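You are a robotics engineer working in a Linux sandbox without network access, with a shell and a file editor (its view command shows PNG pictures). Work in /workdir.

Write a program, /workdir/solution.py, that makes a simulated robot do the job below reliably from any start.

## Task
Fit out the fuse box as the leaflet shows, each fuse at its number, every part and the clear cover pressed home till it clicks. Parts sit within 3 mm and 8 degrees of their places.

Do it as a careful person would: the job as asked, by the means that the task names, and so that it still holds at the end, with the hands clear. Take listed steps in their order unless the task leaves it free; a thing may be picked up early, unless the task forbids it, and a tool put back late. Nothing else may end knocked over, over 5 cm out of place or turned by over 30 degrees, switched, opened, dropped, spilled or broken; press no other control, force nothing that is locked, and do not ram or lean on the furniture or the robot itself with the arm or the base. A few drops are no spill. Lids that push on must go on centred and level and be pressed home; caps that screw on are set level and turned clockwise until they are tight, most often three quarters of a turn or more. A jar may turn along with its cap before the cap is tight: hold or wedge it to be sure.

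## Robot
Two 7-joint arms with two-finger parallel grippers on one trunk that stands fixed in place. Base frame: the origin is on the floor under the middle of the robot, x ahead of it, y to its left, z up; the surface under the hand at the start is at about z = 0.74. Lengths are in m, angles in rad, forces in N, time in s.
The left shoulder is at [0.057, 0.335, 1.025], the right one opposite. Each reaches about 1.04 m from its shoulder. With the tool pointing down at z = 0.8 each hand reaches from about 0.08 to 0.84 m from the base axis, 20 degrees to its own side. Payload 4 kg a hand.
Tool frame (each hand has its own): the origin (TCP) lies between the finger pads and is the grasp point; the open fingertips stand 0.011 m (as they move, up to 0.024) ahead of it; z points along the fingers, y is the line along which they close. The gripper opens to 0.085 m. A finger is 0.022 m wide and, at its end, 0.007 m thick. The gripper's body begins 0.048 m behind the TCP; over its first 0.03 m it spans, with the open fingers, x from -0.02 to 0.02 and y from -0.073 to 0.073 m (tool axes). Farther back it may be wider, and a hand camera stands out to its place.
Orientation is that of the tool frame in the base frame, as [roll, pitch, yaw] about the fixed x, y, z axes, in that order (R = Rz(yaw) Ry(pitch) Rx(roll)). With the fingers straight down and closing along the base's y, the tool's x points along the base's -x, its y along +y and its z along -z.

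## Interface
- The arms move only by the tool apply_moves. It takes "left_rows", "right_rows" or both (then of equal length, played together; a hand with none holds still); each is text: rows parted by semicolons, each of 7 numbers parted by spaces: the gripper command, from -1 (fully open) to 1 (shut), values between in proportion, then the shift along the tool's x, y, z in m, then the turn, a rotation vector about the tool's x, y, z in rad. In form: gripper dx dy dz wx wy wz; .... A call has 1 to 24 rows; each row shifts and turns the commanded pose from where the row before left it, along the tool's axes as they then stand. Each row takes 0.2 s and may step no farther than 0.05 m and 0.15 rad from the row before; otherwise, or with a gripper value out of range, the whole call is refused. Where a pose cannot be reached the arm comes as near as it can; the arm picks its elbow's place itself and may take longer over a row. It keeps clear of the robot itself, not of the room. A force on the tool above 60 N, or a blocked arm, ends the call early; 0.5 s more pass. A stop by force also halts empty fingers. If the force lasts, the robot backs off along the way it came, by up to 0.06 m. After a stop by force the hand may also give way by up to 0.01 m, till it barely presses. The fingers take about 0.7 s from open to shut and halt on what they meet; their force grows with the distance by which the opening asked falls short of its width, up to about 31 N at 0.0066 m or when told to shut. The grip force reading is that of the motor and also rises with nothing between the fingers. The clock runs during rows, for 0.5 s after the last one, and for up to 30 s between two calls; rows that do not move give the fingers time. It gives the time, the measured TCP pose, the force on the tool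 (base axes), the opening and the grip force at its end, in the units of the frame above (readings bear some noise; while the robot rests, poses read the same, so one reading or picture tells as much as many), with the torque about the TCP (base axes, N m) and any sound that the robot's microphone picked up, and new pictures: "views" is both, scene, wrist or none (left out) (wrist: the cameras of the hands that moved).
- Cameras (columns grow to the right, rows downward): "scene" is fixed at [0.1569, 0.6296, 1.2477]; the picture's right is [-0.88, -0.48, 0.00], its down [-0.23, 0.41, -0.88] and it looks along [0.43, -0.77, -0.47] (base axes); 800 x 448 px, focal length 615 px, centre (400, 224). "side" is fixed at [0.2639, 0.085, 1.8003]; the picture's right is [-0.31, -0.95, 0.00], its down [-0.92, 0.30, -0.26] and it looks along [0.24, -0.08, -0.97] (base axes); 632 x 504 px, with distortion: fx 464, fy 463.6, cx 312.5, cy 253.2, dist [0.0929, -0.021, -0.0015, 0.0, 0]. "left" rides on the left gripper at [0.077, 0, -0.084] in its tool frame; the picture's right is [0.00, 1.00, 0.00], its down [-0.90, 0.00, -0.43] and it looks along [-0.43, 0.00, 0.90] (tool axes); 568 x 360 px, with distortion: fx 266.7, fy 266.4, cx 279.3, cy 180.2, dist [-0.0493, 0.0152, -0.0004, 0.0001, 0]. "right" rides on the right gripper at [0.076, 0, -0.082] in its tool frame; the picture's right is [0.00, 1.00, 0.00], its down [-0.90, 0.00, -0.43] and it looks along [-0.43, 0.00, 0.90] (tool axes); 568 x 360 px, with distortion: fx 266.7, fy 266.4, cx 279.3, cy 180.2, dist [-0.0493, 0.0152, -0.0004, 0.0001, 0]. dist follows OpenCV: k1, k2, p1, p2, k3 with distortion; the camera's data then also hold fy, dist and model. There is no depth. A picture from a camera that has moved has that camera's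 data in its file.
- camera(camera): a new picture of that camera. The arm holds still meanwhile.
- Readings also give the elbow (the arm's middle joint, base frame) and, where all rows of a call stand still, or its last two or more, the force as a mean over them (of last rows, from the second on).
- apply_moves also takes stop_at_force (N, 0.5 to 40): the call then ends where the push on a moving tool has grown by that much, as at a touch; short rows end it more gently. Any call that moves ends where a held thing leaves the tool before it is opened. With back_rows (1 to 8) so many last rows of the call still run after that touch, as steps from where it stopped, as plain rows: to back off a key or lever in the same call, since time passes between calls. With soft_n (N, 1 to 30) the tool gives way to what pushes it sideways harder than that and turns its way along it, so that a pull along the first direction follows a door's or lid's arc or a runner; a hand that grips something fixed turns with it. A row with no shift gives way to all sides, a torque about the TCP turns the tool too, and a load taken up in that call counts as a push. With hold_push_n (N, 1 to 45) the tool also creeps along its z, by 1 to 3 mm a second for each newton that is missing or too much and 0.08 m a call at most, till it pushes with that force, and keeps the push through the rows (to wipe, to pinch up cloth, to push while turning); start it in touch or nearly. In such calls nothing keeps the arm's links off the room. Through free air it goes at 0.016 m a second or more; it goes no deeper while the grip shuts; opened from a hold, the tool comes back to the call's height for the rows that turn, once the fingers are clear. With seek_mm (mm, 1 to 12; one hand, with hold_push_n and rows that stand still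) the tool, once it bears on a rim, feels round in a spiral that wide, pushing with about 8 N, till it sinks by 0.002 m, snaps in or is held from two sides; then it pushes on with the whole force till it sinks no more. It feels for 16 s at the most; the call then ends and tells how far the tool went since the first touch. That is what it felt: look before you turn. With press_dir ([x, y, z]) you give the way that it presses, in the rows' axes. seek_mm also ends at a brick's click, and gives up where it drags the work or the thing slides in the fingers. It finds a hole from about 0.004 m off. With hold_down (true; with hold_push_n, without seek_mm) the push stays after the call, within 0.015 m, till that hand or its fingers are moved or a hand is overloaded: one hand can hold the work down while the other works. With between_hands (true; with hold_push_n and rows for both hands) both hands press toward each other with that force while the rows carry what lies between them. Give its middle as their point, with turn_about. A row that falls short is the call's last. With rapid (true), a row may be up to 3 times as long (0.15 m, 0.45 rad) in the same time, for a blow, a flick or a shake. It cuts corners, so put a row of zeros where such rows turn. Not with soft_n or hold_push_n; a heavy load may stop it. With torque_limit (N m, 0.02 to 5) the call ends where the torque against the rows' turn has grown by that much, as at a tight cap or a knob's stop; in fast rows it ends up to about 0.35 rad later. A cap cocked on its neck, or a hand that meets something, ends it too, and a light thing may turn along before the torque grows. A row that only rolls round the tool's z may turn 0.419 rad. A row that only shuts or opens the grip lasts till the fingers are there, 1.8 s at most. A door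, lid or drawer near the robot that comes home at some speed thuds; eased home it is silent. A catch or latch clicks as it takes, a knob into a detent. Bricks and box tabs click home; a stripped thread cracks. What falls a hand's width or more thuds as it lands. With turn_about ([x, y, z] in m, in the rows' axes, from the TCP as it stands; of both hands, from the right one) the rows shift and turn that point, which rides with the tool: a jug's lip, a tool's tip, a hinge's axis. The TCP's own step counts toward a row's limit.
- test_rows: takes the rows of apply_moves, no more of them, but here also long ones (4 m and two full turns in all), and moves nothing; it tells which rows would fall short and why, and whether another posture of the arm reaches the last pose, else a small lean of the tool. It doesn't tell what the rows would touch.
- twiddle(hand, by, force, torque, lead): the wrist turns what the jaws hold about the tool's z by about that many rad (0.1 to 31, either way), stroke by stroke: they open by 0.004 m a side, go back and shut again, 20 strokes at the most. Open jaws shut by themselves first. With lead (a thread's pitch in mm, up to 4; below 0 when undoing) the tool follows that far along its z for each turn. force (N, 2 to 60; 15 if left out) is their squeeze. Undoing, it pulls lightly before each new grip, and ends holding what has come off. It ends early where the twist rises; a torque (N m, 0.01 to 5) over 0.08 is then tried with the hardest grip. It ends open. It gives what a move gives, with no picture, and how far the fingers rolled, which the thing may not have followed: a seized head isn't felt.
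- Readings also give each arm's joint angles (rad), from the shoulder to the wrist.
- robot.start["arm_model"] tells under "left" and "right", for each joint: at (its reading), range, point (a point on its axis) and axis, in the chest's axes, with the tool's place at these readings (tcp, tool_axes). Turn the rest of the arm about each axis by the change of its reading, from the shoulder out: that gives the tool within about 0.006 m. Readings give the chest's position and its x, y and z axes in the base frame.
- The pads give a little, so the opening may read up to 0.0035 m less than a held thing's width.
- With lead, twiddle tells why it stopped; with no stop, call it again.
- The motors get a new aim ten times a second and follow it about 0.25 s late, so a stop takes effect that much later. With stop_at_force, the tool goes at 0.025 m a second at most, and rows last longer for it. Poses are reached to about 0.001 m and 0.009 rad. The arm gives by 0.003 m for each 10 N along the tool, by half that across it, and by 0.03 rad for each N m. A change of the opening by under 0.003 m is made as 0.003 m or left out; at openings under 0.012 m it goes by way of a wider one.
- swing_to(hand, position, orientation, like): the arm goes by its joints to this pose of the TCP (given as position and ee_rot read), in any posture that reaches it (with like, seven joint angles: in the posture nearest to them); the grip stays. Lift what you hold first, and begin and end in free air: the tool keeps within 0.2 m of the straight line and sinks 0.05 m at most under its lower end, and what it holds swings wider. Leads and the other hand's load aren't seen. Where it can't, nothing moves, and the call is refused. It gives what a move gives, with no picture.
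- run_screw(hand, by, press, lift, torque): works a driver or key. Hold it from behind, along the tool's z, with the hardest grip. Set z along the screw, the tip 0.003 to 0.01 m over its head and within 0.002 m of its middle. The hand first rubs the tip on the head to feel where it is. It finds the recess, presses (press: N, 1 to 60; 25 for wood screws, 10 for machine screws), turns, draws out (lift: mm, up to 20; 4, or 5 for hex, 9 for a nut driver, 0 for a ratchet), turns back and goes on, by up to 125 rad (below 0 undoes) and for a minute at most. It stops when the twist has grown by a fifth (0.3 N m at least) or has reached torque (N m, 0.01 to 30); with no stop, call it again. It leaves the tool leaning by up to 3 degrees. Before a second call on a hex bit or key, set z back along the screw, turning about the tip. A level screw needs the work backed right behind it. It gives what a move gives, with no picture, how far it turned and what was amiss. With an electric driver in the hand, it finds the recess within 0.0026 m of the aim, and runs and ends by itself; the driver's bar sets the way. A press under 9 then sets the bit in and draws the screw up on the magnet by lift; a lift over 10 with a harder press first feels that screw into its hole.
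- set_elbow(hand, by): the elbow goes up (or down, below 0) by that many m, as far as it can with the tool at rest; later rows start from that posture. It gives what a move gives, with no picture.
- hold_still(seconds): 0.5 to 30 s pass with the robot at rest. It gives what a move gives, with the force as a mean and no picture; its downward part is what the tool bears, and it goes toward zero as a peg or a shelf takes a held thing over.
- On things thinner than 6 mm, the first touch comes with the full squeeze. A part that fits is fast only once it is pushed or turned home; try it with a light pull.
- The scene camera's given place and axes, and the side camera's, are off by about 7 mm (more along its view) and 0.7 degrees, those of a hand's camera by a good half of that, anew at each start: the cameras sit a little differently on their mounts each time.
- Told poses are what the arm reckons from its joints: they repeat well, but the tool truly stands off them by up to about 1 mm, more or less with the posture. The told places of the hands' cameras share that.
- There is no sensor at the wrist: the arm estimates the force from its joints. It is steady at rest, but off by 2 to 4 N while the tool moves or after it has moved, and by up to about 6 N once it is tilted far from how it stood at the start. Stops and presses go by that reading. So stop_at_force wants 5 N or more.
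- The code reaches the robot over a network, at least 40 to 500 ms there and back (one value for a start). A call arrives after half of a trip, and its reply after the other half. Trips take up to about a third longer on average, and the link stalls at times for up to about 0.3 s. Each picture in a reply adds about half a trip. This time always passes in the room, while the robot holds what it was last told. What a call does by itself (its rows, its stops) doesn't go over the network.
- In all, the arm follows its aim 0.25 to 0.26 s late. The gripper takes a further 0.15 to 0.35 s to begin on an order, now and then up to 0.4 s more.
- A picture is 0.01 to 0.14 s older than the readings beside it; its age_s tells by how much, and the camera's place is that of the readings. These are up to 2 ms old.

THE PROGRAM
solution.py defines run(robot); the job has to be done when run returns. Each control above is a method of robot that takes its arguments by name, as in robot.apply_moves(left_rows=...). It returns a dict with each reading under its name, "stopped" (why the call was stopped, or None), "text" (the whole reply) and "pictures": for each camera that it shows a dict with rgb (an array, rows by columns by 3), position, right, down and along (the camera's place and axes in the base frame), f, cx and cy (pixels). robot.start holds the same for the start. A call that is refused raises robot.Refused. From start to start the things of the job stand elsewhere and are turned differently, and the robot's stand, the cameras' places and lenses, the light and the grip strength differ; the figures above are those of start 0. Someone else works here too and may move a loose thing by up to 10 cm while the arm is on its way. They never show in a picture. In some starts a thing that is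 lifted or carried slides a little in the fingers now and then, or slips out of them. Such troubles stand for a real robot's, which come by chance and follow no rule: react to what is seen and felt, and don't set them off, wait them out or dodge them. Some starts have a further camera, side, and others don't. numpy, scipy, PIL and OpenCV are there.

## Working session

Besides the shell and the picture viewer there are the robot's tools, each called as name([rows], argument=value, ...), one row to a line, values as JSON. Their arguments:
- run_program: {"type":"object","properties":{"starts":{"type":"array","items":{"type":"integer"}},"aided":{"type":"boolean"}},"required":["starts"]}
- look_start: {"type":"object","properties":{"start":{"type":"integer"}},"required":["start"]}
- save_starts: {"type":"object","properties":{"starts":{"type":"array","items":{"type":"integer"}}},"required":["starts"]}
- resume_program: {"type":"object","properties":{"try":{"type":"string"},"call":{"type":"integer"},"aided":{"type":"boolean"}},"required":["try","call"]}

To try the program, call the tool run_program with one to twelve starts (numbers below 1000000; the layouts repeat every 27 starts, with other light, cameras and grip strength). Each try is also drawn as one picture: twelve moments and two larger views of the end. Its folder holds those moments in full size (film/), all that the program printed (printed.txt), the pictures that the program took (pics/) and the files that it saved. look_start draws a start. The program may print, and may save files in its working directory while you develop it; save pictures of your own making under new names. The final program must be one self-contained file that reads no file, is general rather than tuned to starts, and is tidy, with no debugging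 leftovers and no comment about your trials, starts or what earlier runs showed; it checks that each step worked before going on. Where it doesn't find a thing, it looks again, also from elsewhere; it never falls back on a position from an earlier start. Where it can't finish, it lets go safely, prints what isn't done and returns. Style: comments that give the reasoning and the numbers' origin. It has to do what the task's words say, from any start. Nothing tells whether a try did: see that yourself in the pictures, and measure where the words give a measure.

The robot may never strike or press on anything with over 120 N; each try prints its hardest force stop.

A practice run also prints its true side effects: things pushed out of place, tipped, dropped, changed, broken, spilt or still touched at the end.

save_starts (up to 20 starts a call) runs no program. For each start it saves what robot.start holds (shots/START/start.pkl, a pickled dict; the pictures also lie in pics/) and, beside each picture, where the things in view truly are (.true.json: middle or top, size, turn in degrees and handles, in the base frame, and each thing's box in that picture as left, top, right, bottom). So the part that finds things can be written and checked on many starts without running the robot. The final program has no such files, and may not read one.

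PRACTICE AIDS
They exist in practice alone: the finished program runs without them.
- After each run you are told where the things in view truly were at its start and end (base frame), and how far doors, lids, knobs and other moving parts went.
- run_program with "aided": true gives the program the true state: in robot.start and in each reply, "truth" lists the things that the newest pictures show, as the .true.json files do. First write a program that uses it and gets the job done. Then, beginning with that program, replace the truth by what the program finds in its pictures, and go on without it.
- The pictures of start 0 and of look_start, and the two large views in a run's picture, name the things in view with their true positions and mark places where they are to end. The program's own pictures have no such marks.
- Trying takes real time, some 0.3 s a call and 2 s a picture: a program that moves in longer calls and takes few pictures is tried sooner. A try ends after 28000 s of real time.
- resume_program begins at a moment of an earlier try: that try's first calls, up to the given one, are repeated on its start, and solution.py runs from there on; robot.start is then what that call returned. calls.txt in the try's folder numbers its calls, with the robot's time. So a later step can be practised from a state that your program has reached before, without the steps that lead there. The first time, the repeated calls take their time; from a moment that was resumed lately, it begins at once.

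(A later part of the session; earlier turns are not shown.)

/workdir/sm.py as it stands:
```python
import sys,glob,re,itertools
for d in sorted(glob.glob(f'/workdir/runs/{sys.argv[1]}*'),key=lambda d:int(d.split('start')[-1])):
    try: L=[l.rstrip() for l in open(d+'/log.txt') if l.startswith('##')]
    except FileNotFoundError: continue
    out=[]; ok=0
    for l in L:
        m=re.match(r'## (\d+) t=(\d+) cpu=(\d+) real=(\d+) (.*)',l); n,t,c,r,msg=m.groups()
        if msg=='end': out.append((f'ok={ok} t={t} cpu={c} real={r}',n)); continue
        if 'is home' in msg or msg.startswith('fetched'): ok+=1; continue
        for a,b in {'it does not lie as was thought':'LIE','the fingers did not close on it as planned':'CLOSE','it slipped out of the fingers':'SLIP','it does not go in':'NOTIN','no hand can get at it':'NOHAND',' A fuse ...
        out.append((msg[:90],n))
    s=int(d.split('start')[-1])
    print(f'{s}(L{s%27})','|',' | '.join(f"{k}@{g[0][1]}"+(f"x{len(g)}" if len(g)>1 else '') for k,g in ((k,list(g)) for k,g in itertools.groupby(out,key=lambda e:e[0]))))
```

run_program(starts=[152,153,154,155,156,157,158,159,160,161,162,163], aided=true)

```text
start 152: the program ran to its end; ended at 695 s after 401 calls; force stops 0; side effects: none; picture: runs/040_start152/film.png
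truly, at the start (base frame, m): green thirty amp fuse middle [0.628, 0.2, 0.757], turned -90.0 degrees; blue fifteen amp fuse middle [0.569, 0.17, 0.743], turned 136.0 degrees; red ten amp fuse middle [0.705, 0.151, 0.743], turned -12.0 degrees; orange five amp fuse middle [0.415, 0.307, 0.743], turned -112.0 degrees; yellow twenty amp fuse middle [0.449, 0.076, 0.743], turned 29.0 degrees; red ten amp fuse middle [0.461, 0.163, 0.743], turned 97.0 degrees; purple three amp fuse middle [0.628, 0.16, 0.757], turned -90.0 degrees; blue fifteen amp fuse middle [0.697, 0.194, 0.743], turned -156.0 degrees; black relay middle [0.469, -0.06, 0.747], turned -112.0 degrees; white relay middle [0.445, -0.454, 0.747], turned -30.0 degrees; white relay middle [0.686, -0.223, 0.747], turned 97.0 degrees; black relay middle [0.366, -0.515, 0.747], turned -142.0 degrees; round flasher middle [0.727, -0.392, 0.754], turned 138.0 degrees; brown diode middle [0.435, -0.158, 0.745], turned -122.0 degrees; blue igniter middle [0.576, -0.351, 0.752], turned -4.0 degrees; clear fuse cover middle [0.845, 0.157, 0.753], turned 34.0 degrees
truly, at the end (base frame, m): green thirty amp fuse middle [0.628, 0.2, 0.757], turned -90.0 degrees; blue fifteen amp fuse middle [0.569, 0.17, 0.743], turned 136.0 degrees; red ten amp fuse middle [0.705, 0.151, 0.743], turned -12.0 degrees; orange five amp fuse middle [0.415, 0.307, 0.743], turned -112.0 degrees; yellow twenty amp fuse middle [0.449, 0.076, 0.743], turned 29.0 degrees; red ten amp fuse middle [0.461, 0.163, 0.743], turned 97.0 degrees; purple three amp fuse middle [0.628, 0.16, 0.757], turned -90.0 degrees; blue fifteen amp fuse middle [0.697, 0.194, 0.743], turned -156.0 degrees; black relay middle [0.615, -0.012, 0.781], turned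 -90.0 degrees; white relay middle [0.615, -0.048, 0.781], turned 90.0 degrees; white relay middle [0.686, -0.223, 0.747], turned 97.0 degrees; black relay middle [0.378, 0.193, 0.757], turned 165.0 degrees; round flasher middle [0.727, -0.392, 0.754], turned 138.0 degrees; brown diode middle [0.435, -0.158, 0.745], turned -122.0 degrees; blue igniter middle [0.576, -0.351, 0.752], turned -4.0 degrees; clear fuse cover middle [0.845, 0.157, 0.753], turned 34.0 degrees

start 153: the program ran to its end; ended at 541 s after 291 calls; force stops 0; side effects: none; picture: runs/040_start153/film.png
truly, at the start (base frame, m): green thirty amp fuse middle [0.636, 0.177, 0.743], turned 178.0 degrees; blue fifteen amp fuse middle [0.439, 0.105, 0.743], turned -70.0 degrees; red ten amp fuse middle [0.705, 0.123, 0.743], turned 73.0 degrees; orange five amp fuse middle [0.458, 0.153, 0.743], turned -9.0 degrees; yellow twenty amp fuse middle [0.445, -0.008, 0.743], turned 68.0 degrees; red ten amp fuse middle [0.578, 0.25, 0.757], turned -90.0 degrees; purple three amp fuse middle [0.525, 0.172, 0.743], turned -152.0 degrees; blue fifteen amp fuse middle [0.678, 0.29, 0.757], turned -90.0 degrees; black relay middle [0.595, -0.565, 0.747], turned 175.0 degrees; white relay middle [0.761, -0.129, 0.747], turned 142.0 degrees; white relay middle [0.794, -0.316, 0.747], turned -173.0 degrees; black relay middle [0.583, -0.247, 0.747], turned -147.0 degrees; round flasher middle [0.518, 0.011, 0.754], turned 33.0 degrees; brown diode middle [0.724, -0.309, 0.745], turned -87.0 degrees; blue igniter middle [0.464, -0.15, 0.752], turned 18.0 degrees; clear fuse cover middle [0.771, 0.067, 0.753], turned -107.0 degrees
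truly, at the end (base frame, m): green thirty amp fuse middle [0.636, 0.177, 0.743], turned 178.0 degrees; blue fifteen amp fuse middle [0.439, 0.105, 0.743], turned -70.0 degrees; red ten amp fuse middle [0.705, 0.123, 0.743], turned 73.0 degrees; orange five amp fuse middle [0.458, 0.153, 0.743], turned -9.0 degrees; yellow twenty amp fuse middle [0.445, -0.008, 0.743], turned 68.0 degrees; red ten amp fuse middle [0.578, 0.25, 0.757], turned -90.0 degrees; purple three amp fuse middle [0.525, 0.172, 0.743], turned -152.0 degrees; blue fifteen amp fuse middle [0.678, 0.29, 0.757], turned -90.0 degrees; black relay middle [0.665, 0.038, 0.781], turned -90.0 degrees; white relay middle [0.761, -0.129, 0.747], turned 142.0 degrees; white relay middle [0.665, 0.002, 0.781], turned 90.0 degrees; black relay middle [0.583, -0.247, 0.747], turned -147.0 degrees; round flasher middle [0.518, 0.011, 0.754], turned 33.0 degrees; brown diode middle [0.724, -0.309, 0.745], turned -87.0 degrees; blue igniter middle [0.464, -0.15, 0.752], turned 18.0 degrees; clear fuse cover middle [0.771, 0.067, 0.753], turned -107.0 degrees

start 154: the program ran to its end; ended at 596 s after 361 calls; force stops 0; side effects: none; picture: runs/040_start154/film.png
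truly, at the start (base frame, m): green thirty amp fuse middle [0.689, 0.324, 0.743], turned 105.0 degrees; blue fifteen amp fuse middle [0.528, 0.26, 0.757], turned -90.0 degrees; red ten amp fuse middle [0.702, 0.161, 0.743], turned 66.0 degrees; orange five amp fuse middle [0.356, 0.303, 0.743], turned -172.0 degrees; yellow twenty amp fuse middle [0.372, 0.087, 0.743], turned -118.0 degrees; red ten amp fuse middle [0.41, 0.235, 0.743], turned 140.0 degrees; purple three amp fuse middle [0.687, 0.245, 0.743], turned 62.0 degrees; blue fifteen amp fuse middle [0.679, 0.378, 0.743], turned 161.0 degrees; black relay middle [0.593, -0.295, 0.747], turned 91.0 degrees; white relay middle [0.448, -0.277, 0.747], turned 177.0 degrees; white relay middle [0.735, -0.213, 0.747], turned 77.0 degrees; black relay middle [0.433, -0.414, 0.747], turned -64.0 degrees; round flasher middle [0.349, -0.316, 0.754], turned 61.0 degrees; brown diode middle [0.377, -0.081, 0.745], turned -172.0 degrees; blue igniter middle [0.775, -0.303, 0.752], turned -174.0 degrees; clear fuse cover middle [0.787, 0.278, 0.753], turned -161.0 degrees
truly, at the end (base frame, m): green thirty amp fuse middle [0.689, 0.324, 0.743], turned 105.0 degrees; blue fifteen amp fuse middle [0.528, 0.26, 0.757], turned -90.0 degrees; red ten amp fuse middle [0.702, 0.161, 0.743], turned 66.0 degrees; orange five amp fuse middle [0.356, 0.303, 0.743], turned -172.0 degrees; yellow twenty amp fuse middle [0.392, 0.075, 0.743], turned -124.0 degrees; red ten amp fuse middle [0.41, 0.235, 0.743], turned 140.0 degrees; purple three amp fuse middle [0.687, 0.245, 0.743], turned 62.0 degrees; blue fifteen amp fuse middle [0.679, 0.378, 0.743], turned 161.0 degrees; black relay middle [0.593, -0.295, 0.747],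 turned 91.0 degrees; white relay middle [0.615, 0.052, 0.781], turned -90.0 degrees; white relay middle [0.735, -0.213, 0.747], turned 77.0 degrees; black relay middle [0.615, 0.088, 0.781], turned -90.0 degrees; round flasher middle [0.349, -0.316, 0.754], turned 61.0 degrees; brown diode middle [0.377, -0.081, 0.745], turned -172.0 degrees; blue igniter middle [0.775, -0.303, 0.752], turned -174.0 degrees; clear fuse cover middle [0.787, 0.278, 0.753], turned -161.0 degrees

start 155: the program ran to its end; ended at 658 s after 422 calls; force stops 0; side effects: none; picture: runs/040_start155/film.png
truly, at the start (base frame, m): green thirty amp fuse middle [0.678, 0.3, 0.757], turned -90.0 degrees; blue fifteen amp fuse middle [0.467, 0.28, 0.743], turned 64.0 degrees; red ten amp fuse middle [0.749, 0.166, 0.743], turned 23.0 degrees; orange five amp fuse middle [0.524, 0.298, 0.743], turned -75.0 degrees; yellow twenty amp fuse middle [0.441, 0.175, 0.743], turned -55.0 degrees; red ten amp fuse middle [0.415, 0.305, 0.743], turned 10.0 degrees; purple three amp fuse middle [0.631, 0.344, 0.743], turned 171.0 degrees; blue fifteen amp fuse middle [0.592, 0.451, 0.743], turned 113.0 degrees; black relay middle [0.753, -0.109, 0.747], turned 109.0 degrees; white relay middle [0.742, -0.385, 0.747], turned 114.0 degrees; white relay middle [0.602, -0.21, 0.747], turned -48.0 degrees; black relay middle [0.455, -0.454, 0.747], turned 162.0 degrees; round flasher middle [0.705, -0.221, 0.757], turned -32.0 degrees; brown diode middle [0.432, -0.099, 0.745], turned -113.0 degrees; blue igniter middle [0.474, -0.248, 0.752], turned -83.0 degrees; clear fuse cover middle [0.767, 0.291, 0.753], turned 94.0 degrees
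truly, at the end (base frame, m): green thirty amp fuse middle [0.678, 0.3, 0.757], turned -90.0 degrees; blue fifteen amp fuse middle [0.467, 0.28, 0.743], turned 64.0 degrees; red ten amp fuse middle [0.749, 0.166, 0.743], turned 23.0 degrees; orange five amp fuse middle [0.524, 0.298, 0.743], turned -75.0 degrees; yellow twenty amp fuse middle [0.441, 0.175, 0.743], turned -55.0 degrees; red ten amp fuse middle [0.415, 0.305, 0.743], turned 10.0 degrees; purple three amp fuse middle [0.631, 0.344, 0.743], turned 171.0 degrees; blue fifteen amp fuse middle [0.592, 0.451, 0.743], turned 113.0 degrees; black relay middle [0.753, -0.109, 0.747], turned 109.0 degrees; white relay middle [0.665, 0.052, 0.781], turned 90.0 degrees; white relay middle [0.602, -0.21, 0.747], turned -48.0 degrees; black relay middle [0.665, 0.088, 0.781], turned -90.0 degrees; round flasher middle [0.705, -0.221, 0.757], turned -32.0 degrees; brown diode middle [0.432, -0.099, 0.745], turned -113.0 degrees; blue igniter middle [0.474, -0.248, 0.752], turned -83.0 degrees; clear fuse cover middle [0.767, 0.291, 0.753], turned 94.0 degrees

start 156: the program ran to its end; ended at 437 s after 261 calls; force stops 0; side effects: none; picture: runs/040_start156/film.png
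truly, at the start (base frame, m): green thirty amp fuse middle [0.628, 0.25, 0.757], turned -90.0 degrees; blue fifteen amp fuse middle [0.391, 0.224, 0.743], turned -26.0 degrees; red ten amp fuse middle [0.702, 0.124, 0.743], turned 167.0 degrees; orange five amp fuse middle [0.583, 0.387, 0.743], turned 153.0 degrees; yellow twenty amp fuse middle [0.593, 0.142, 0.743], turned -28.0 degrees; red ten amp fuse middle [0.418, 0.285, 0.743], turned -119.0 degrees; purple three amp fuse middle [0.628, 0.21, 0.757], turned -90.0 degrees; blue fifteen amp fuse middle [0.675, 0.275, 0.743], turned 161.0 degrees; black relay middle [0.582, -0.262, 0.747], turned 79.0 degrees; white relay middle [0.424, -0.151, 0.747], turned -48.0 degrees; white relay middle [0.513, -0.258, 0.747], turned -11.0 degrees; black relay middle [0.698, -0.305, 0.747], turned 96.0 degrees; round flasher middle [0.721, -0.097, 0.754], turned -95.0 degrees; brown diode middle [0.374, -0.413, 0.745], turned -149.0 degrees; blue igniter middle [0.609, -0.503, 0.755], turned -90.0 degrees; clear fuse cover middle [0.825, 0.23, 0.753], turned 162.0 degrees
truly, at the end (base frame, m): green thirty amp fuse middle [0.628, 0.25, 0.757], turned -90.0 degrees; blue fifteen amp fuse middle [0.391, 0.224, 0.743], turned -26.0 degrees; red ten amp fuse middle [0.702, 0.124, 0.743], turned 167.0 degrees; orange five amp fuse middle [0.583, 0.387, 0.743], turned 153.0 degrees; yellow twenty amp fuse middle [0.593, 0.142, 0.743], turned -28.0 degrees; red ten amp fuse middle [0.418, 0.285, 0.743], turned -119.0 degrees; purple three amp fuse middle [0.628, 0.21, 0.757], turned -90.0 degrees; blue fifteen amp fuse middle [0.675, 0.275, 0.743], turned 161.0 degrees; black relay middle [0.582, -0.262, 0.747],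 turned 79.0 degrees; white relay middle [0.424, -0.151, 0.747], turned -48.0 degrees; white relay middle [0.513, -0.258, 0.747], turned -11.0 degrees; black relay middle [0.698, -0.305, 0.747], turned 96.0 degrees; round flasher middle [0.615, -0.112, 0.786], turned -93.0 degrees; brown diode middle [0.374, -0.413, 0.745], turned -149.0 degrees; blue igniter middle [0.609, -0.503, 0.755], turned -90.0 degrees; clear fuse cover middle [0.825, 0.23, 0.753], turned 162.0 degrees

start 157: the program ran to its end; ended at 385 s after 231 calls; force stops 0; side effects: none; picture: runs/040_start157/film.png
truly, at the start (base frame, m): green thirty amp fuse middle [0.573, 0.276, 0.743], turned -84.0 degrees; blue fifteen amp fuse middle [0.465, 0.212, 0.743], turned 33.0 degrees; red ten amp fuse middle [0.592, 0.133, 0.743], turned 47.0 degrees; orange five amp fuse middle [0.41, 0.281, 0.743], turned 166.0 degrees; yellow twenty amp fuse middle [0.507, 0.14, 0.746], turned 175.0 degrees; red ten amp fuse middle [0.528, 0.25, 0.757], turned -90.0 degrees; purple three amp fuse middle [0.721, 0.235, 0.743], turned -39.0 degrees; blue fifteen amp fuse middle [0.543, 0.344, 0.743], turned -31.0 degrees; black relay middle [0.84, -0.248, 0.747], turned 75.0 degrees; white relay middle [0.699, -0.293, 0.747], turned -10.0 degrees; white relay middle [0.745, -0.339, 0.747], turned -87.0 degrees; black relay middle [0.455, -0.215, 0.747], turned 175.0 degrees; round flasher middle [0.534, -0.542, 0.754], turned 89.0 degrees; brown diode middle [0.519, -0.565, 0.745], turned -82.0 degrees; blue igniter middle [0.418, -0.468, 0.752], turned -133.0 degrees; clear fuse cover middle [0.716, 0.131, 0.753], turned -92.0 degrees
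truly, at the end (base frame, m): green thirty amp fuse middle [0.573, 0.276, 0.743], turned -84.0 degrees; blue fifteen amp fuse middle [0.465, 0.212, 0.743], turned 33.0 degrees; red ten amp fuse middle [0.592, 0.133, 0.743], turned 47.0 degrees; orange five amp fuse middle [0.41, 0.281, 0.743], turned 166.0 degrees; yellow twenty amp fuse middle [0.507, 0.14, 0.746], turned 175.0 degrees; red ten amp fuse middle [0.528, 0.25, 0.757], turned -90.0 degrees; purple three amp fuse middle [0.721, 0.235, 0.743], turned -39.0 degrees; blue fifteen amp fuse middle [0.543, 0.344, 0.743], turned -31.0 degrees; black relay middle [0.84, -0.248, 0.747], turned 75.0 degrees; white relay middle [0.699, -0.293, 0.747], turned -10.0 degrees; white relay middle [0.745, -0.339, 0.747], turned -87.0 degrees; black relay middle [0.455, -0.215, 0.747], turned 175.0 degrees; round flasher middle [0.615, -0.112, 0.786], turned 89.0 degrees; brown diode middle [0.518, -0.565, 0.745], turned -4.0 degrees; blue igniter middle [0.418, -0.468, 0.752], turned -133.0 degrees; clear fuse cover middle [0.716, 0.131, 0.753], turned -92.0 degrees

start 158: the program ran to its end; ended at 423 s after 240 calls; force stops 0; side effects: none; picture: runs/040_start158/film.png
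truly, at the start (base frame, m): green thirty amp fuse middle [0.705, 0.207, 0.743], turned 85.0 degrees; blue fifteen amp fuse middle [0.404, 0.095, 0.743], turned -130.0 degrees; red ten amp fuse middle [0.719, 0.056, 0.743], turned -54.0 degrees; orange five amp fuse middle [0.616, 0.406, 0.743], turned -144.0 degrees; yellow twenty amp fuse middle [0.543, 0.187, 0.759], turned -26.0 degrees; red ten amp fuse middle [0.485, 0.241, 0.743], turned 14.0 degrees; purple three amp fuse middle [0.744, 0.175, 0.743], turned 97.0 degrees; blue fifteen amp fuse middle [0.606, 0.355, 0.743], turned -108.0 degrees; black relay middle [0.446, -0.123, 0.747], turned -66.0 degrees; white relay middle [0.763, -0.393, 0.747], turned 94.0 degrees; white relay middle [0.732, -0.192, 0.747], turned 83.0 degrees; black relay middle [0.372, -0.24, 0.747], turned -87.0 degrees; round flasher middle [0.58, -0.508, 0.754], turned -157.0 degrees; brown diode middle [0.668, -0.218, 0.752], turned 64.0 degrees; blue igniter middle [0.712, -0.299, 0.752], turned 75.0 degrees; clear fuse cover middle [0.693, 0.12, 0.753], turned -172.0 degrees
truly, at the end (base frame, m): green thirty amp fuse middle [0.705, 0.207, 0.743], turned 85.0 degrees; blue fifteen amp fuse middle [0.404, 0.095, 0.743], turned -130.0 degrees; red ten amp fuse middle [0.719, 0.056, 0.743], turned -54.0 degrees; orange five amp fuse middle [0.616, 0.406, 0.743], turned -144.0 degrees; yellow twenty amp fuse middle [0.543, 0.187, 0.759], turned -26.0 degrees; red ten amp fuse middle [0.485, 0.241, 0.743], turned 14.0 degrees; purple three amp fuse middle [0.744, 0.175, 0.743], turned 97.0 degrees; blue fifteen amp fuse middle [0.606, 0.355, 0.743], turned -108.0 degrees; black relay middle [0.446, -0.123, 0.747], turned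 -66.0 degrees; white relay middle [0.763, -0.393, 0.747], turned 94.0 degrees; white relay middle [0.732, -0.192, 0.747], turned 83.0 degrees; black relay middle [0.372, -0.24, 0.747], turned -87.0 degrees; round flasher middle [0.615, -0.112, 0.786], turned -90.0 degrees; brown diode middle [0.668, -0.218, 0.752], turned 64.0 degrees; blue igniter middle [0.712, -0.299, 0.752], turned 75.0 degrees; clear fuse cover middle [0.693, 0.12, 0.753], turned -172.0 degrees

start 159: the program ran to its end; ended at 473 s after 296 calls; force stops 0; side effects: none; picture: runs/040_start159/film.png
truly, at the start (base frame, m): green thirty amp fuse middle [0.678, 0.3, 0.757], turned -90.0 degrees; blue fifteen amp fuse middle [0.444, 0.209, 0.743], turned -124.0 degrees; red ten amp fuse middle [0.651, 0.17, 0.743], turned -153.0 degrees; orange five amp fuse middle [0.474, 0.394, 0.743], turned -23.0 degrees; yellow twenty amp fuse middle [0.438, 0.108, 0.743], turned 163.0 degrees; red ten amp fuse middle [0.617, 0.206, 0.743], turned 52.0 degrees; purple three amp fuse middle [0.529, 0.145, 0.743], turned -21.0 degrees; blue fifteen amp fuse middle [0.678, 0.34, 0.757], turned -90.0 degrees; black relay middle [0.779, -0.056, 0.747], turned -66.0 degrees; white relay middle [0.507, -0.132, 0.747], turned -4.0 degrees; white relay middle [0.791, -0.321, 0.747], turned -150.0 degrees; black relay middle [0.453, -0.34, 0.747], turned 151.0 degrees; round flasher middle [0.629, -0.258, 0.754], turned -17.0 degrees; brown diode middle [0.769, -0.129, 0.745], turned 132.0 degrees; blue igniter middle [0.488, -0.195, 0.752], turned 127.0 degrees; clear fuse cover middle [0.788, 0.119, 0.753], turned -89.0 degrees
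truly, at the end (base frame, m): green thirty amp fuse middle [0.678, 0.3, 0.757], turned -90.0 degrees; blue fifteen amp fuse middle [0.444, 0.209, 0.743], turned -124.0 degrees; red ten amp fuse middle [0.651, 0.17, 0.743], turned -153.0 degrees; orange five amp fuse middle [0.474, 0.394, 0.743], turned -23.0 degrees; yellow twenty amp fuse middle [0.438, 0.108, 0.743], turned 163.0 degrees; red ten amp fuse middle [0.617, 0.206, 0.743], turned 52.0 degrees; purple three amp fuse middle [0.529, 0.145, 0.743], turned -21.0 degrees; blue fifteen amp fuse middle [0.678, 0.34, 0.757], turned -90.0 degrees; black relay middle [0.779, -0.056, 0.747], turned -66.0 degrees; white relay middle [0.507, -0.132, 0.747], turned -4.0 degrees; white relay middle [0.791, -0.321, 0.747], turned -150.0 degrees; black relay middle [0.453, -0.34, 0.747], turned 151.0 degrees; round flasher middle [0.665, -0.062, 0.786], turned 91.0 degrees; brown diode middle [0.769, -0.129, 0.745], turned 132.0 degrees; blue igniter middle [0.488, -0.195, 0.752], turned 127.0 degrees; clear fuse cover middle [0.788, 0.119, 0.753], turned -89.0 degrees

start 160: the program ran to its end; ended at 427 s after 295 calls; force stops 0; side effects: none; picture: runs/040_start160/film.png
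truly, at the start (base frame, m): green thirty amp fuse middle [0.628, 0.25, 0.757], turned -90.0 degrees; blue fifteen amp fuse middle [0.477, 0.193, 0.743], turned 169.0 degrees; red ten amp fuse middle [0.686, 0.209, 0.743], turned 83.0 degrees; orange five amp fuse middle [0.443, 0.246, 0.743], turned 160.0 degrees; yellow twenty amp fuse middle [0.733, 0.09, 0.743], turned 161.0 degrees; red ten amp fuse middle [0.463, 0.127, 0.743], turned 112.0 degrees; purple three amp fuse middle [0.628, 0.21, 0.757], turned -90.0 degrees; blue fifteen amp fuse middle [0.723, 0.367, 0.743], turned -30.0 degrees; black relay middle [0.573, -0.462, 0.747], turned 148.0 degrees; white relay middle [0.423, -0.141, 0.747], turned -50.0 degrees; white relay middle [0.687, -0.309, 0.747], turned 85.0 degrees; black relay middle [0.44, -0.192, 0.747], turned -14.0 degrees; round flasher middle [0.709, -0.463, 0.754], turned -57.0 degrees; brown diode middle [0.479, -0.247, 0.745], turned 158.0 degrees; blue igniter middle [0.6, -0.262, 0.755], turned 115.0 degrees; clear fuse cover middle [0.849, 0.183, 0.753], turned 114.0 degrees
truly, at the end (base frame, m): green thirty amp fuse middle [0.628, 0.25, 0.757], turned -90.0 degrees; blue fifteen amp fuse middle [0.477, 0.193, 0.743], turned 169.0 degrees; red ten amp fuse middle [0.686, 0.209, 0.743], turned 83.0 degrees; orange five amp fuse middle [0.443, 0.246, 0.743], turned 160.0 degrees; yellow twenty amp fuse middle [0.733, 0.09, 0.743], turned 161.0 degrees; red ten amp fuse middle [0.463, 0.127, 0.743], turned 112.0 degrees; purple three amp fuse middle [0.628, 0.21, 0.757], turned -90.0 degrees; blue fifteen amp fuse middle [0.723, 0.367, 0.743], turned -30.0 degrees; black relay middle [0.573, -0.462, 0.747], turned 148.0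 degrees; white relay middle [0.423, -0.141, 0.747], turned -50.0 degrees; white relay middle [0.687, -0.309, 0.747], turned 85.0 degrees; black relay middle [0.44, -0.192, 0.747], turned -14.0 degrees; round flasher middle [0.709, -0.463, 0.754], turned -57.0 degrees; brown diode middle [0.479, -0.247, 0.745], turned 158.0 degrees; blue igniter middle [0.6, -0.262, 0.755], turned 115.0 degrees; clear fuse cover middle [0.41, 0.07, 0.753], turned 0.0 degrees

start 161: the program ran to its end; ended at 545 s after 295 calls; force stops 0; side effects: none; picture: runs/040_start161/film.png
truly, at the start (base frame, m): green thirty amp fuse middle [0.628, 0.4, 0.757], turned -90.0 degrees; blue fifteen amp fuse middle [0.583, 0.288, 0.743], turned 82.0 degrees; red ten amp fuse middle [0.685, 0.331, 0.743], turned 4.0 degrees; orange five amp fuse middle [0.333, 0.336, 0.743], turned 178.0 degrees; yellow twenty amp fuse middle [0.396, 0.245, 0.743], turned 5.0 degrees; red ten amp fuse middle [0.461, 0.425, 0.743], turned 104.0 degrees; purple three amp fuse middle [0.669, 0.399, 0.743], turned 171.0 degrees; blue fifteen amp fuse middle [0.605, 0.474, 0.745], turned -180.0 degrees; black relay middle [0.593, -0.332, 0.747], turned 85.0 degrees; white relay middle [0.442, 0.181, 0.747], turned 122.0 degrees; white relay middle [0.637, -0.118, 0.752], turned 87.0 degrees; black relay middle [0.446, -0.218, 0.747], turned -129.0 degrees; round flasher middle [0.655, -0.39, 0.754], turned -83.0 degrees; brown diode middle [0.683, 0.076, 0.745], turned 37.0 degrees; blue igniter middle [0.546, -0.092, 0.752], turned 106.0 degrees; clear fuse cover middle [0.809, 0.336, 0.753], turned -19.0 degrees
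truly, at the end (base frame, m): green thirty amp fuse middle [0.628, 0.4, 0.757], turned -90.0 degrees; blue fifteen amp fuse middle [0.583, 0.288, 0.743], turned 82.0 degrees; red ten amp fuse middle [0.685, 0.331, 0.743], turned 4.0 degrees; orange five amp fuse middle [0.333, 0.336, 0.743], turned 178.0 degrees; yellow twenty amp fuse middle [0.396, 0.245, 0.743], turned 5.0 degrees; red ten amp fuse middle [0.461, 0.425, 0.743], turned 104.0 degrees; purple three amp fuse middle [0.669, 0.399, 0.743], turned 171.0 degrees; blue fifteen amp fuse middle [0.605, 0.474, 0.745], turned -180.0 degrees; black relay middle [0.593, -0.332, 0.747], turned 85.0 degrees; white relay middle [0.442, 0.181, 0.747], turned 122.0 degrees; white relay middle [0.637, -0.118, 0.752], turned 87.0 degrees; black relay middle [0.446, -0.218, 0.747], turned -129.0 degrees; round flasher middle [0.655, -0.39, 0.754], turned -83.0 degrees; brown diode middle [0.683, 0.076, 0.745], turned 37.0 degrees; blue igniter middle [0.546, -0.092, 0.752], turned 106.0 degrees; clear fuse cover middle [0.409, 0.111, 0.753], turned -179.0 degrees

start 162: the program ran to its end; ended at 429 s after 244 calls; force stops 0; side effects: none; picture: runs/040_start162/film.png
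truly, at the start (base frame, m): green thirty amp fuse middle [0.756, 0.234, 0.743], turned 56.0 degrees; blue fifteen amp fuse middle [0.583, 0.178, 0.743], turned 93.0 degrees; red ten amp fuse middle [0.741, 0.06, 0.743], turned 106.0 degrees; orange five amp fuse middle [0.42, 0.156, 0.743], turned -147.0 degrees; yellow twenty amp fuse middle [0.471, 0.11, 0.743], turned 118.0 degrees; red ten amp fuse middle [0.677, 0.249, 0.743], turned -59.0 degrees; purple three amp fuse middle [0.72, 0.149, 0.743], turned -118.0 degrees; blue fifteen amp fuse middle [0.7, 0.206, 0.743], turned 154.0 degrees; black relay middle [0.464, -0.447, 0.747], turned 179.0 degrees; white relay middle [0.721, -0.059, 0.747], turned -70.0 degrees; white relay middle [0.604, -0.62, 0.747], turned 140.0 degrees; black relay middle [0.808, -0.41, 0.747], turned 4.0 degrees; round flasher middle [0.424, -0.183, 0.754], turned -113.0 degrees; brown diode middle [0.658, -0.603, 0.745], turned -16.0 degrees; blue igniter middle [0.7, -0.345, 0.752], turned 26.0 degrees; clear fuse cover middle [0.824, 0.155, 0.753], turned 166.0 degrees
truly, at the end (base frame, m): 
~~~~~~~~~~~~^^
  File "solution.py", line 35, in fit_out
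    try: cover_exp(self,{160:52,161:58,162:64,163:58}[s])
         ~~~~~~~~~^^^^^^^^^^^^^^^^^^^^^^^^^^^^^^^^^^^^^^^
  File "solution.py", line 29, in cover_exp
    t=[t for t in Tr if 'cover' in t['name']][0]; say('ROLLED',t); c=np.array(t['centre']); yaw=0
      ~~~~~~~~~~~~~~~~~~~~~~~~~~~~~~~~~~~~~~~^^^
IndexError: list index out of range

start 163: the program ran to its end; ended at 330 s after 207 calls; force stops 0; side effects: none; picture: runs/040_start163/film.png
truly, at the start (base frame, m): green thirty amp fuse middle [0.694, 0.281, 0.743], turned 175.0 degrees; blue fifteen amp fuse middle [0.47, 0.099, 0.743], turned -76.0 degrees; red ten amp fuse middle [0.585, 0.132, 0.743], turned -179.0 degrees; orange five amp fuse middle [0.423, 0.266, 0.743], turned -60.0 degrees; yellow twenty amp fuse middle [0.428, 0.053, 0.743], turned -16.0 degrees; red ten amp fuse middle [0.476, 0.189, 0.743], turned 38.0 degrees; purple three amp fuse middle [0.628, 0.21, 0.757], turned -90.0 degrees; blue fifteen amp fuse middle [0.582, 0.294, 0.743], turned -8.0 degrees; black relay middle [0.447, -0.496, 0.747], turned 81.0 degrees; white relay middle [0.601, -0.526, 0.747], turned 10.0 degrees; white relay middle [0.792, -0.404, 0.747], turned -55.0 degrees; black relay middle [0.844, -0.351, 0.747], turned -62.0 degrees; round flasher middle [0.747, -0.173, 0.754], turned -132.0 degrees; brown diode middle [0.464, -0.161, 0.745], turned -118.0 degrees; blue igniter middle [0.727, -0.092, 0.752], turned 78.0 degrees; clear fuse cover middle [0.706, 0.153, 0.753], turned -48.0 degrees
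truly, at the end (base frame, m): 
~~~~~~~~~~~~^^
  File "solution.py", line 35, in fit_out
    try: cover_exp(self,{160:52,161:58,162:64,163:58}[s])
         ~~~~~~~~~^^^^^^^^^^^^^^^^^^^^^^^^^^^^^^^^^^^^^^^
  File "solution.py", line 29, in cover_exp
    t=[t for t in Tr if 'cover' in t['name']][0]; say('ROLLED',t); c=np.array(t['centre']); yaw=0
      ~~~~~~~~~~~~~~~~~~~~~~~~~~~~~~~~~~~~~~~^^^
IndexError: list index out of range
```

```bash
cd /workdir; python sm.py 040 | head -8 | cut -c1-400; for s in 156 157 158 159; do echo $s; grep -h "inspected flasher\|roll True\|roll False\|^## .*flasher\|wiggle" runs/040_start$s/log.txt | cut -c1-130; done; for s in 160 161 162 163; do echo $s; grep -h "^## " runs/040_start$s/log.txt | cut -c1-230 | sed 's/cpu=.* real=[0-9]*//'; done
```

```text
152(L17) | DROP black relay [-4.9 55.3 38. ]@125 | black relay: dropped on purpose@127 | DROP black relay [22.9 56.3 39.2]@198 | black relay: dropped on purpose@200 | DROP white relay [47.3 20.3 39.3]@339 | white relay: dropped on purpose@341 | Not fitted: white relay, black relay, flasher, igniter, diode, green 30, blue 15, red 10, @399 | ok=2 t=695 cpu=105 real=1102@401
153(L18) | DROP black relay [68.1 56.8 16.5]@135 | black relay: dropped on purpose@137 | DROP white relay [53.2 19.9 38.1]@175 | white relay: dropped on purpose@177 | white relay: MET@204 | Not fitted: white relay, black relay, flasher, igniter, diode, green 30, blue 15, red 10, @289 | ok=2 t=540 cpu=109 real=950@291
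154(L19) | DROP black relay [33.6 55.9 39.9]@150 | black relay: dropped on purpose@152 | DROP black relay [-10.9  57.   39.5]@245 | black relay: dropped on purpose@247 | black relay: LIE@258 | DROP white relay [67.9 19.9 18.4]@347 | white relay: dropped on purpose@349 | Not fitted: white relay, black relay, flasher, igniter, diode, green 30, blue 15, red 10, @357 | ok=2 t=596 cpu=106 real=1037@361
155(L20) | DROP black relay [51.5 54.6 38.3]@134 | black relay: dropped on purpose@136 | DROP black relay [33.5 55.2 39. ]@210 | black relay: dropped on purpose@212 | DROP white relay [40.2 20.2 38.9]@355 | white relay: dropped on purpose@357 | Not fitted: white relay, black relay, flasher, igniter, diode, green 30, blue 15, red 10, @420 | ok=2 t=658 cpu=124 real=1133@422
156(L21) | roll True@149 | flasher: NOTIN@211 | Not fitted: black relay, white relay, white relay, black relay, igniter, diode, green 30, @258 | ok=1 t=437 cpu=105 real=871@261
157(L22) | roll True@155 | Not fitted: black relay, white relay, white relay, black relay, igniter, diode, green 30, @229 | ok=1 t=385 cpu=91 real=766@231
158(L23) | roll True@150x2 | Not fitted: black relay, white relay, white relay, black relay, igniter, diode, green 30, @238 | ok=1 t=423 cpu=115 real=866@240
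159(L24) | prep: SLIP@126 | roll True@177 | flasher: NOTIN@243 | Not fitted: black relay, white relay, white relay, black relay, igniter, diode, green 30, @292 | ok=1 t=473 cpu=115 real=940@296
156
   inspected flasher -> flasher [ 720.3 -101.2  753.6] flat head -5 cant 1 q 0.91 cr 0 roll 1
   inspected flasher -> flasher [416.1 124.7 753.6] flat head -14 cant 1 q 0.90 cr 0 roll -11
## 149 t=241 cpu=71 real=523 roll True
   inspected flasher -> flasher [398.9 129.2 753.6] flat head -16 cant 3 q 0.88 cr 0 roll -82
   inspected flasher -> flasher [418.  122.8 753.6] flat head -13 cant 8 q 0.89 cr 0 roll -83
204 332s put_in/insert/wiggle/push r 13 18 [ 614.1 -111.9  814.4] w27.2 F [ 6.  2. 17.] foot [ 72.9 -93.    7.4]  
205 335s put_in/insert/wiggle/push r 13 18 [ 614.1 -111.3  814. ] w27.2 F [ 7.  2. 17.] foot [ 72.9 -92.    7. ]  
206 338s put_in/insert/wiggle/push r 13 18 [ 614.2 -111.6  813.6] w27.2 F [ 8.  4. 16.] foot [ 73.  -91.9   6.7]  
207 342s put_in/insert/wiggle/push r 14 18 [ 614.6 -111.6  813.3] w27.2 F [ 8.  2. 17.] foot [ 73.7 -93.    6.4]  
208 345s put_in/insert/wiggle/push r 13 18 [ 614.4 -111.6  812.9] w27.5 F [ 6.  2. 18.] foot [ 73.5 -93.3   6. ]  
209 348s put_in/insert/wiggle/push r 13 25.2 [ 614.4 -111.8  812.4] w27.5 F [ 6.  1. 24.] foot [ 73.8 -93.5   5.5]  
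## 211 t=351 cpu=93 real=730 flasher: it does not go in
   inspected flasher -> flasher [419.5 125.9 753.6] flat head -16 cant 4 q 0.89 cr 0 roll -82
## 258 t=431 cpu=105 real=862 flasher is home
157
   inspected flasher -> flasher [ 537.5 -542.4  754.1] flat head 88 cant 0 q 0.87 cr 0 roll -39
   inspected flasher -> flasher [418.1 121.6 753.7] flat head -13 cant 1 q 0.88 cr 0 roll -41
## 155 t=260 cpu=69 real=527 roll True
   inspected flasher -> flasher [436.1 117.3 753.7] flat head -15 cant 1 q 0.88 cr 0 roll 32
   inspected flasher -> flasher [418.6 122.3 753.7] flat head -14 cant 5 q 0.89 cr 0 roll 33
213 355s put_in/insert/wiggle/push r 13 18 [ 617.8 -117.5  819.9] w27.6 F [-3. -1. 18.] foot [ 67.3 -93.9  13.5]  
214 358s put_in/insert/wiggle/push r 13 18 [ 618.3 -116.5  819.9] w27.6 F [-1. -1. 20.] foot [ 67.5 -93.1  13.5]  
215 361s put_in/insert/wiggle/push r 13 18 [ 618.9 -116.4  819.9] w27.6 F [-1.  0. 19.] foot [ 67.7 -93.2  13.5]  
216 365s put_in/insert/wiggle/push r 14 18 [ 618.9 -117.7  820. ] w27.6 F [ 0. -2. 19.] foot [ 68.8 -93.9  13.6]  
217 368s put_in/insert/wiggle/push r 13 18 [ 618.8 -117.9  819.9] w27.6 F [-1. -2. 20.] foot [ 69.1 -93.9  13.5]  
## 229 t=382 cpu=91 real=761 flasher is home
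158
   inspected flasher -> flasher [ 576.  -508.8  754. ] flat head -65 cant 1 q 0.84 cr 0 roll 1
   inspected flasher -> flasher [399.3 182.1 753.7] flat head -13 cant 3 q 0.87 cr 0 roll 14
## 150 t=261 cpu=82 real=578 roll True
   inspected flasher -> flasher [388.8 184.9 753.7] flat head -11 cant 1 q 0.86 cr 0 roll -30
## 167 t=296 cpu=91 real=638 roll True
   inspected flasher -> flasher [377.7 187.1 753.7] flat head -13 cant 8 q 0.86 cr 0 roll -82
   inspected flasher -> None
   inspected flasher -> flasher [397.6 184.2 753.7] flat head -11 cant 0 q 0.86 cr 0 roll -80
## 238 t=419 cpu=115 real=861 flasher is home
159
   inspected flasher -> flasher [ 632.3 -258.7  753.1] flat head 74 cant 0 q 0.87 cr 0 roll 1
   inspected flasher -> None
   inspected flasher -> flasher [ 619.6 -196.9  755.6] down head -59 cant 90 q 0.82 cr 0 roll 0
   inspected flasher -> flasher [448.   18.8 753. ] flat head -17 cant 3 q 0.88 cr 0 roll 76
## 177 t=270 cpu=88 real=599 roll True
   inspected flasher -> flasher [458.7  16.1 753. ] flat head -14 cant 3 q 0.88 cr 0 roll -57
   inspected flasher -> flasher [447.1  11.4 753. ] flat head -18 cant 8 q 0.88 cr 0 roll -58
236 363s put_in/insert/wiggle/push r 13 18 [661.3 -63.6 818.5] w27.6 F [-2. -0. 19.] foot [ 69.  -92.9  12.1]  
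237 366s put_in/insert/wiggle/push r 13 18 [661.5 -64.1 818.6] w27.6 F [-0. -0. 19.] foot [ 69.  -93.1  12.2]  
238 369s put_in/insert/wiggle/push r 13 18 [661.5 -64.5 818.4] w27.6 F [-0.  1. 19.] foot [ 69.  -93.1  12.1]  
239 373s put_in/insert/wiggle/push r 14 18 [661.3 -60.9 814.5] w27.2 F [ 1.  3. 18.] foot [ 68.9 -90.4   8.1]  
240 376s put_in/insert/wiggle/push r 13 18 [661.9 -60.5 813.7] w27.6 F [ 5.  3. 18.] foot [ 69.9 -90.2   7.4]  
241 379s put_in/insert/wiggle/push r 13 25.2 [662.8 -60.  809.8] w27.6 F [ 8.  6. 23.] foot [ 71.3 -89.4   3.6]  
## 243 t=382 cpu=105 real=805 flasher: it does not go in
   inspected flasher -> flasher [448.6  11.  753. ] flat head -15 cant 5 q 0.87 cr 0 roll -55
## 292 t=461 cpu=115 real=926 flasher is home
160
## 130 t=192  width 0.0307
## 133 t=197  way round 0
## 135 t=202  tip height 0.02222401148417419 0.0307
## 146 t=216  ROLLED {'name': 'clear fuse cover', 'centre': [0.407, 0.069, 0.753], 'size': [0.135, 0.031, 0.027], 'yaw': 0.0, 'tilt': 0, 'foot_top_z': [0.74, 0.767]}
## 163 t=239  width 0.0307
## 168 t=253  way round 0
## 170 t=257  tip height 0.02312404062550444 0.0307
## 181 t=271  ROLLED {'name': 'clear fuse cover', 'centre': [0.41, 0.07, 0.753], 'size': [0.135, 0.031, 0.027], 'yaw': 0.0, 'tilt': 0, 'foot_top_z': [0.74, 0.767]}
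## 198 t=294  width 0.0307
## 203 t=306  way round 0
## 205 t=311  tip height 0.02156134146344424 0.0307
## 216 t=325  ROLLED {'name': 'clear fuse cover', 'centre': [0.411, 0.069, 0.753], 'size': [0.135, 0.031, 0.027], 'yaw': 0.0, 'tilt': 0, 'foot_top_z': [0.74, 0.767]}
## 233 t=348  width 0.0307
## 236 t=351  way round 0
## 238 t=355  tip height 0.021580028262423556 0.0307
## 247 t=364  ROLLED {'name': 'clear fuse cover', 'centre': [0.41, 0.069, 0.753], 'size': [0.135, 0.031, 0.027], 'yaw': 0.0, 'tilt': 0, 'foot_top_z': [0.74, 0.767]}
## 264 t=386  width 0.0307
## 267 t=390  way round 0
## 269 t=394  tip height 0.022017561203371172 0.0307
## 278 t=403  ROLLED {'name': 'clear fuse cover', 'centre': [0.41, 0.07, 0.753], 'size': [0.135, 0.031, 0.027], 'yaw': 0.0, 'tilt': 0, 'foot_top_z': [0.74, 0.767]}
## 291 t=418  Not fitted: black relay, white relay, white relay, black relay, flasher, igniter, diode, green 30 A fuse, blue 15 A fuse, red 10 A fuse, orange 5 A fuse, yellow 20 A fuse, red 10 A fuse, purple 3 A fus
## 295 t=427  end
161
## 127 t=233  width 0.031
## 130 t=238  way round 0
## 132 t=243  tip height 0.02258778677437545 0.031
## 143 t=260  ROLLED {'name': 'clear fuse cover', 'centre': [0.412, 0.081, 0.755], 'size': [0.135, 0.031, 0.027], 'yaw': -179.0, 'tilt': 90, 'foot_top_z': [0.74, 0.771]}
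## 160 t=291  width 0.0266
## 165 t=304  way round 0
## 167 t=309  tip height 0.0201490762885862 0.0266
## 178 t=326  ROLLED {'name': 'clear fuse cover', 'centre': [0.41, 0.075, 0.753], 'size': [0.135, 0.031, 0.027], 'yaw': 178.0, 'tilt': 180, 'foot_top_z': [0.74, 0.767]}
## 195 t=356  width 0.0313
## 200 t=370  way round 0
## 202 t=375  tip height 0.021941642342394485 0.0313
## 213 t=392  ROLLED {'name': 'clear fuse cover', 'centre': [0.409, 0.111, 0.753], 'size': [0.135, 0.031, 0.027], 'yaw': 180.0, 'tilt': 180, 'foot_top_z': [0.74, 0.767]}
## 230 t=423  width 0.031
## 233 t=427  way round 0
## 235 t=432  tip height 0.02142757235169057 0.031
## 244 t=443  ROLLED {'name': 'clear fuse cover', 'centre': [0.411, 0.11, 0.753], 'size': [0.135, 0.031, 0.027], 'yaw': 180.0, 'tilt': 180, 'foot_top_z': [0.74, 0.767]}
## 261 t=474  width 0.031
## 264 t=480  way round 0
## 266 t=485  tip height 0.022327973432530124 0.031
## 276 t=500  ROLLED {'name': 'clear fuse cover', 'centre': [0.409, 0.111, 0.753], 'size': [0.135, 0.031, 0.027], 'yaw': -179.0, 'tilt': 180, 'foot_top_z': [0.74, 0.767]}
## 288 t=523  Not fitted: black relay, white relay, white relay, black relay, flasher, igniter, diode, green 30 A fuse, blue 15 A fuse, red 10 A fuse, orange 5 A fuse, yellow 20 A fuse, red 10 A fuse, purple 3 A fus
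## 295 t=544  end
162
## 123 t=222  width 0.0308
## 126 t=228  way round 0
## 128 t=233  tip height 0.021587849794717173 0.0308
## 139 t=249  ROLLED {'name': 'clear fuse cover', 'centre': [0.407, 0.016, 0.755], 'size': [0.135, 0.031, 0.027], 'yaw': 1.0, 'tilt': 90, 'foot_top_z': [0.74, 0.771]}
## 157 t=279  width 0.0272
## 161 t=288  way round 1
## 163 t=293  tip height 0.019858847360084586 0.0268
## 172 t=303  ROLLED {'name': 'clear fuse cover', 'centre': [0.41, 0.017, 0.753], 'size': [0.135, 0.031, 0.027], 'yaw': -179.0, 'tilt': 0, 'foot_top_z': [0.74, 0.767]}
## 189 t=331  width 0.0308
## 194 t=344  way round 0
## 196 t=349  tip height 0.02173678731504869 0.0308
## 207 t=365  ROLLED {'name': 'clear fuse cover', 'centre': [0.41, 0.017, 0.755], 'size': [0.135, 0.031, 0.027], 'yaw': -177.0, 'tilt': 90, 'foot_top_z': [0.74, 0.771]}
## 224 t=392  width 0.0272
## 231 t=407  way round 0
## 233 t=412  tip height 0.019715639775295446 0.0268
## 244 t=428  Traceback (most recent call last):
## 244 t=428  end
163
## 121 t=188  cover: the fingers met something on the way down
## 156 t=254  width 0.0307
## 159 t=258  way round 0
## 161 t=263  tip height 0.022144386927007598 0.0307
## 172 t=276  ROLLED {'name': 'clear fuse cover', 'centre': [0.411, -0.024, 0.755], 'size': [0.135, 0.031, 0.027], 'yaw': -178.0, 'tilt': 90, 'foot_top_z': [0.74, 0.771]}
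## 189 t=299  width 0.0269
## 194 t=311  way round 0
## 196 t=316  tip height 0.019747137031151385 0.0269
## 207 t=330  Traceback (most recent call last):
## 207 t=330  end
```

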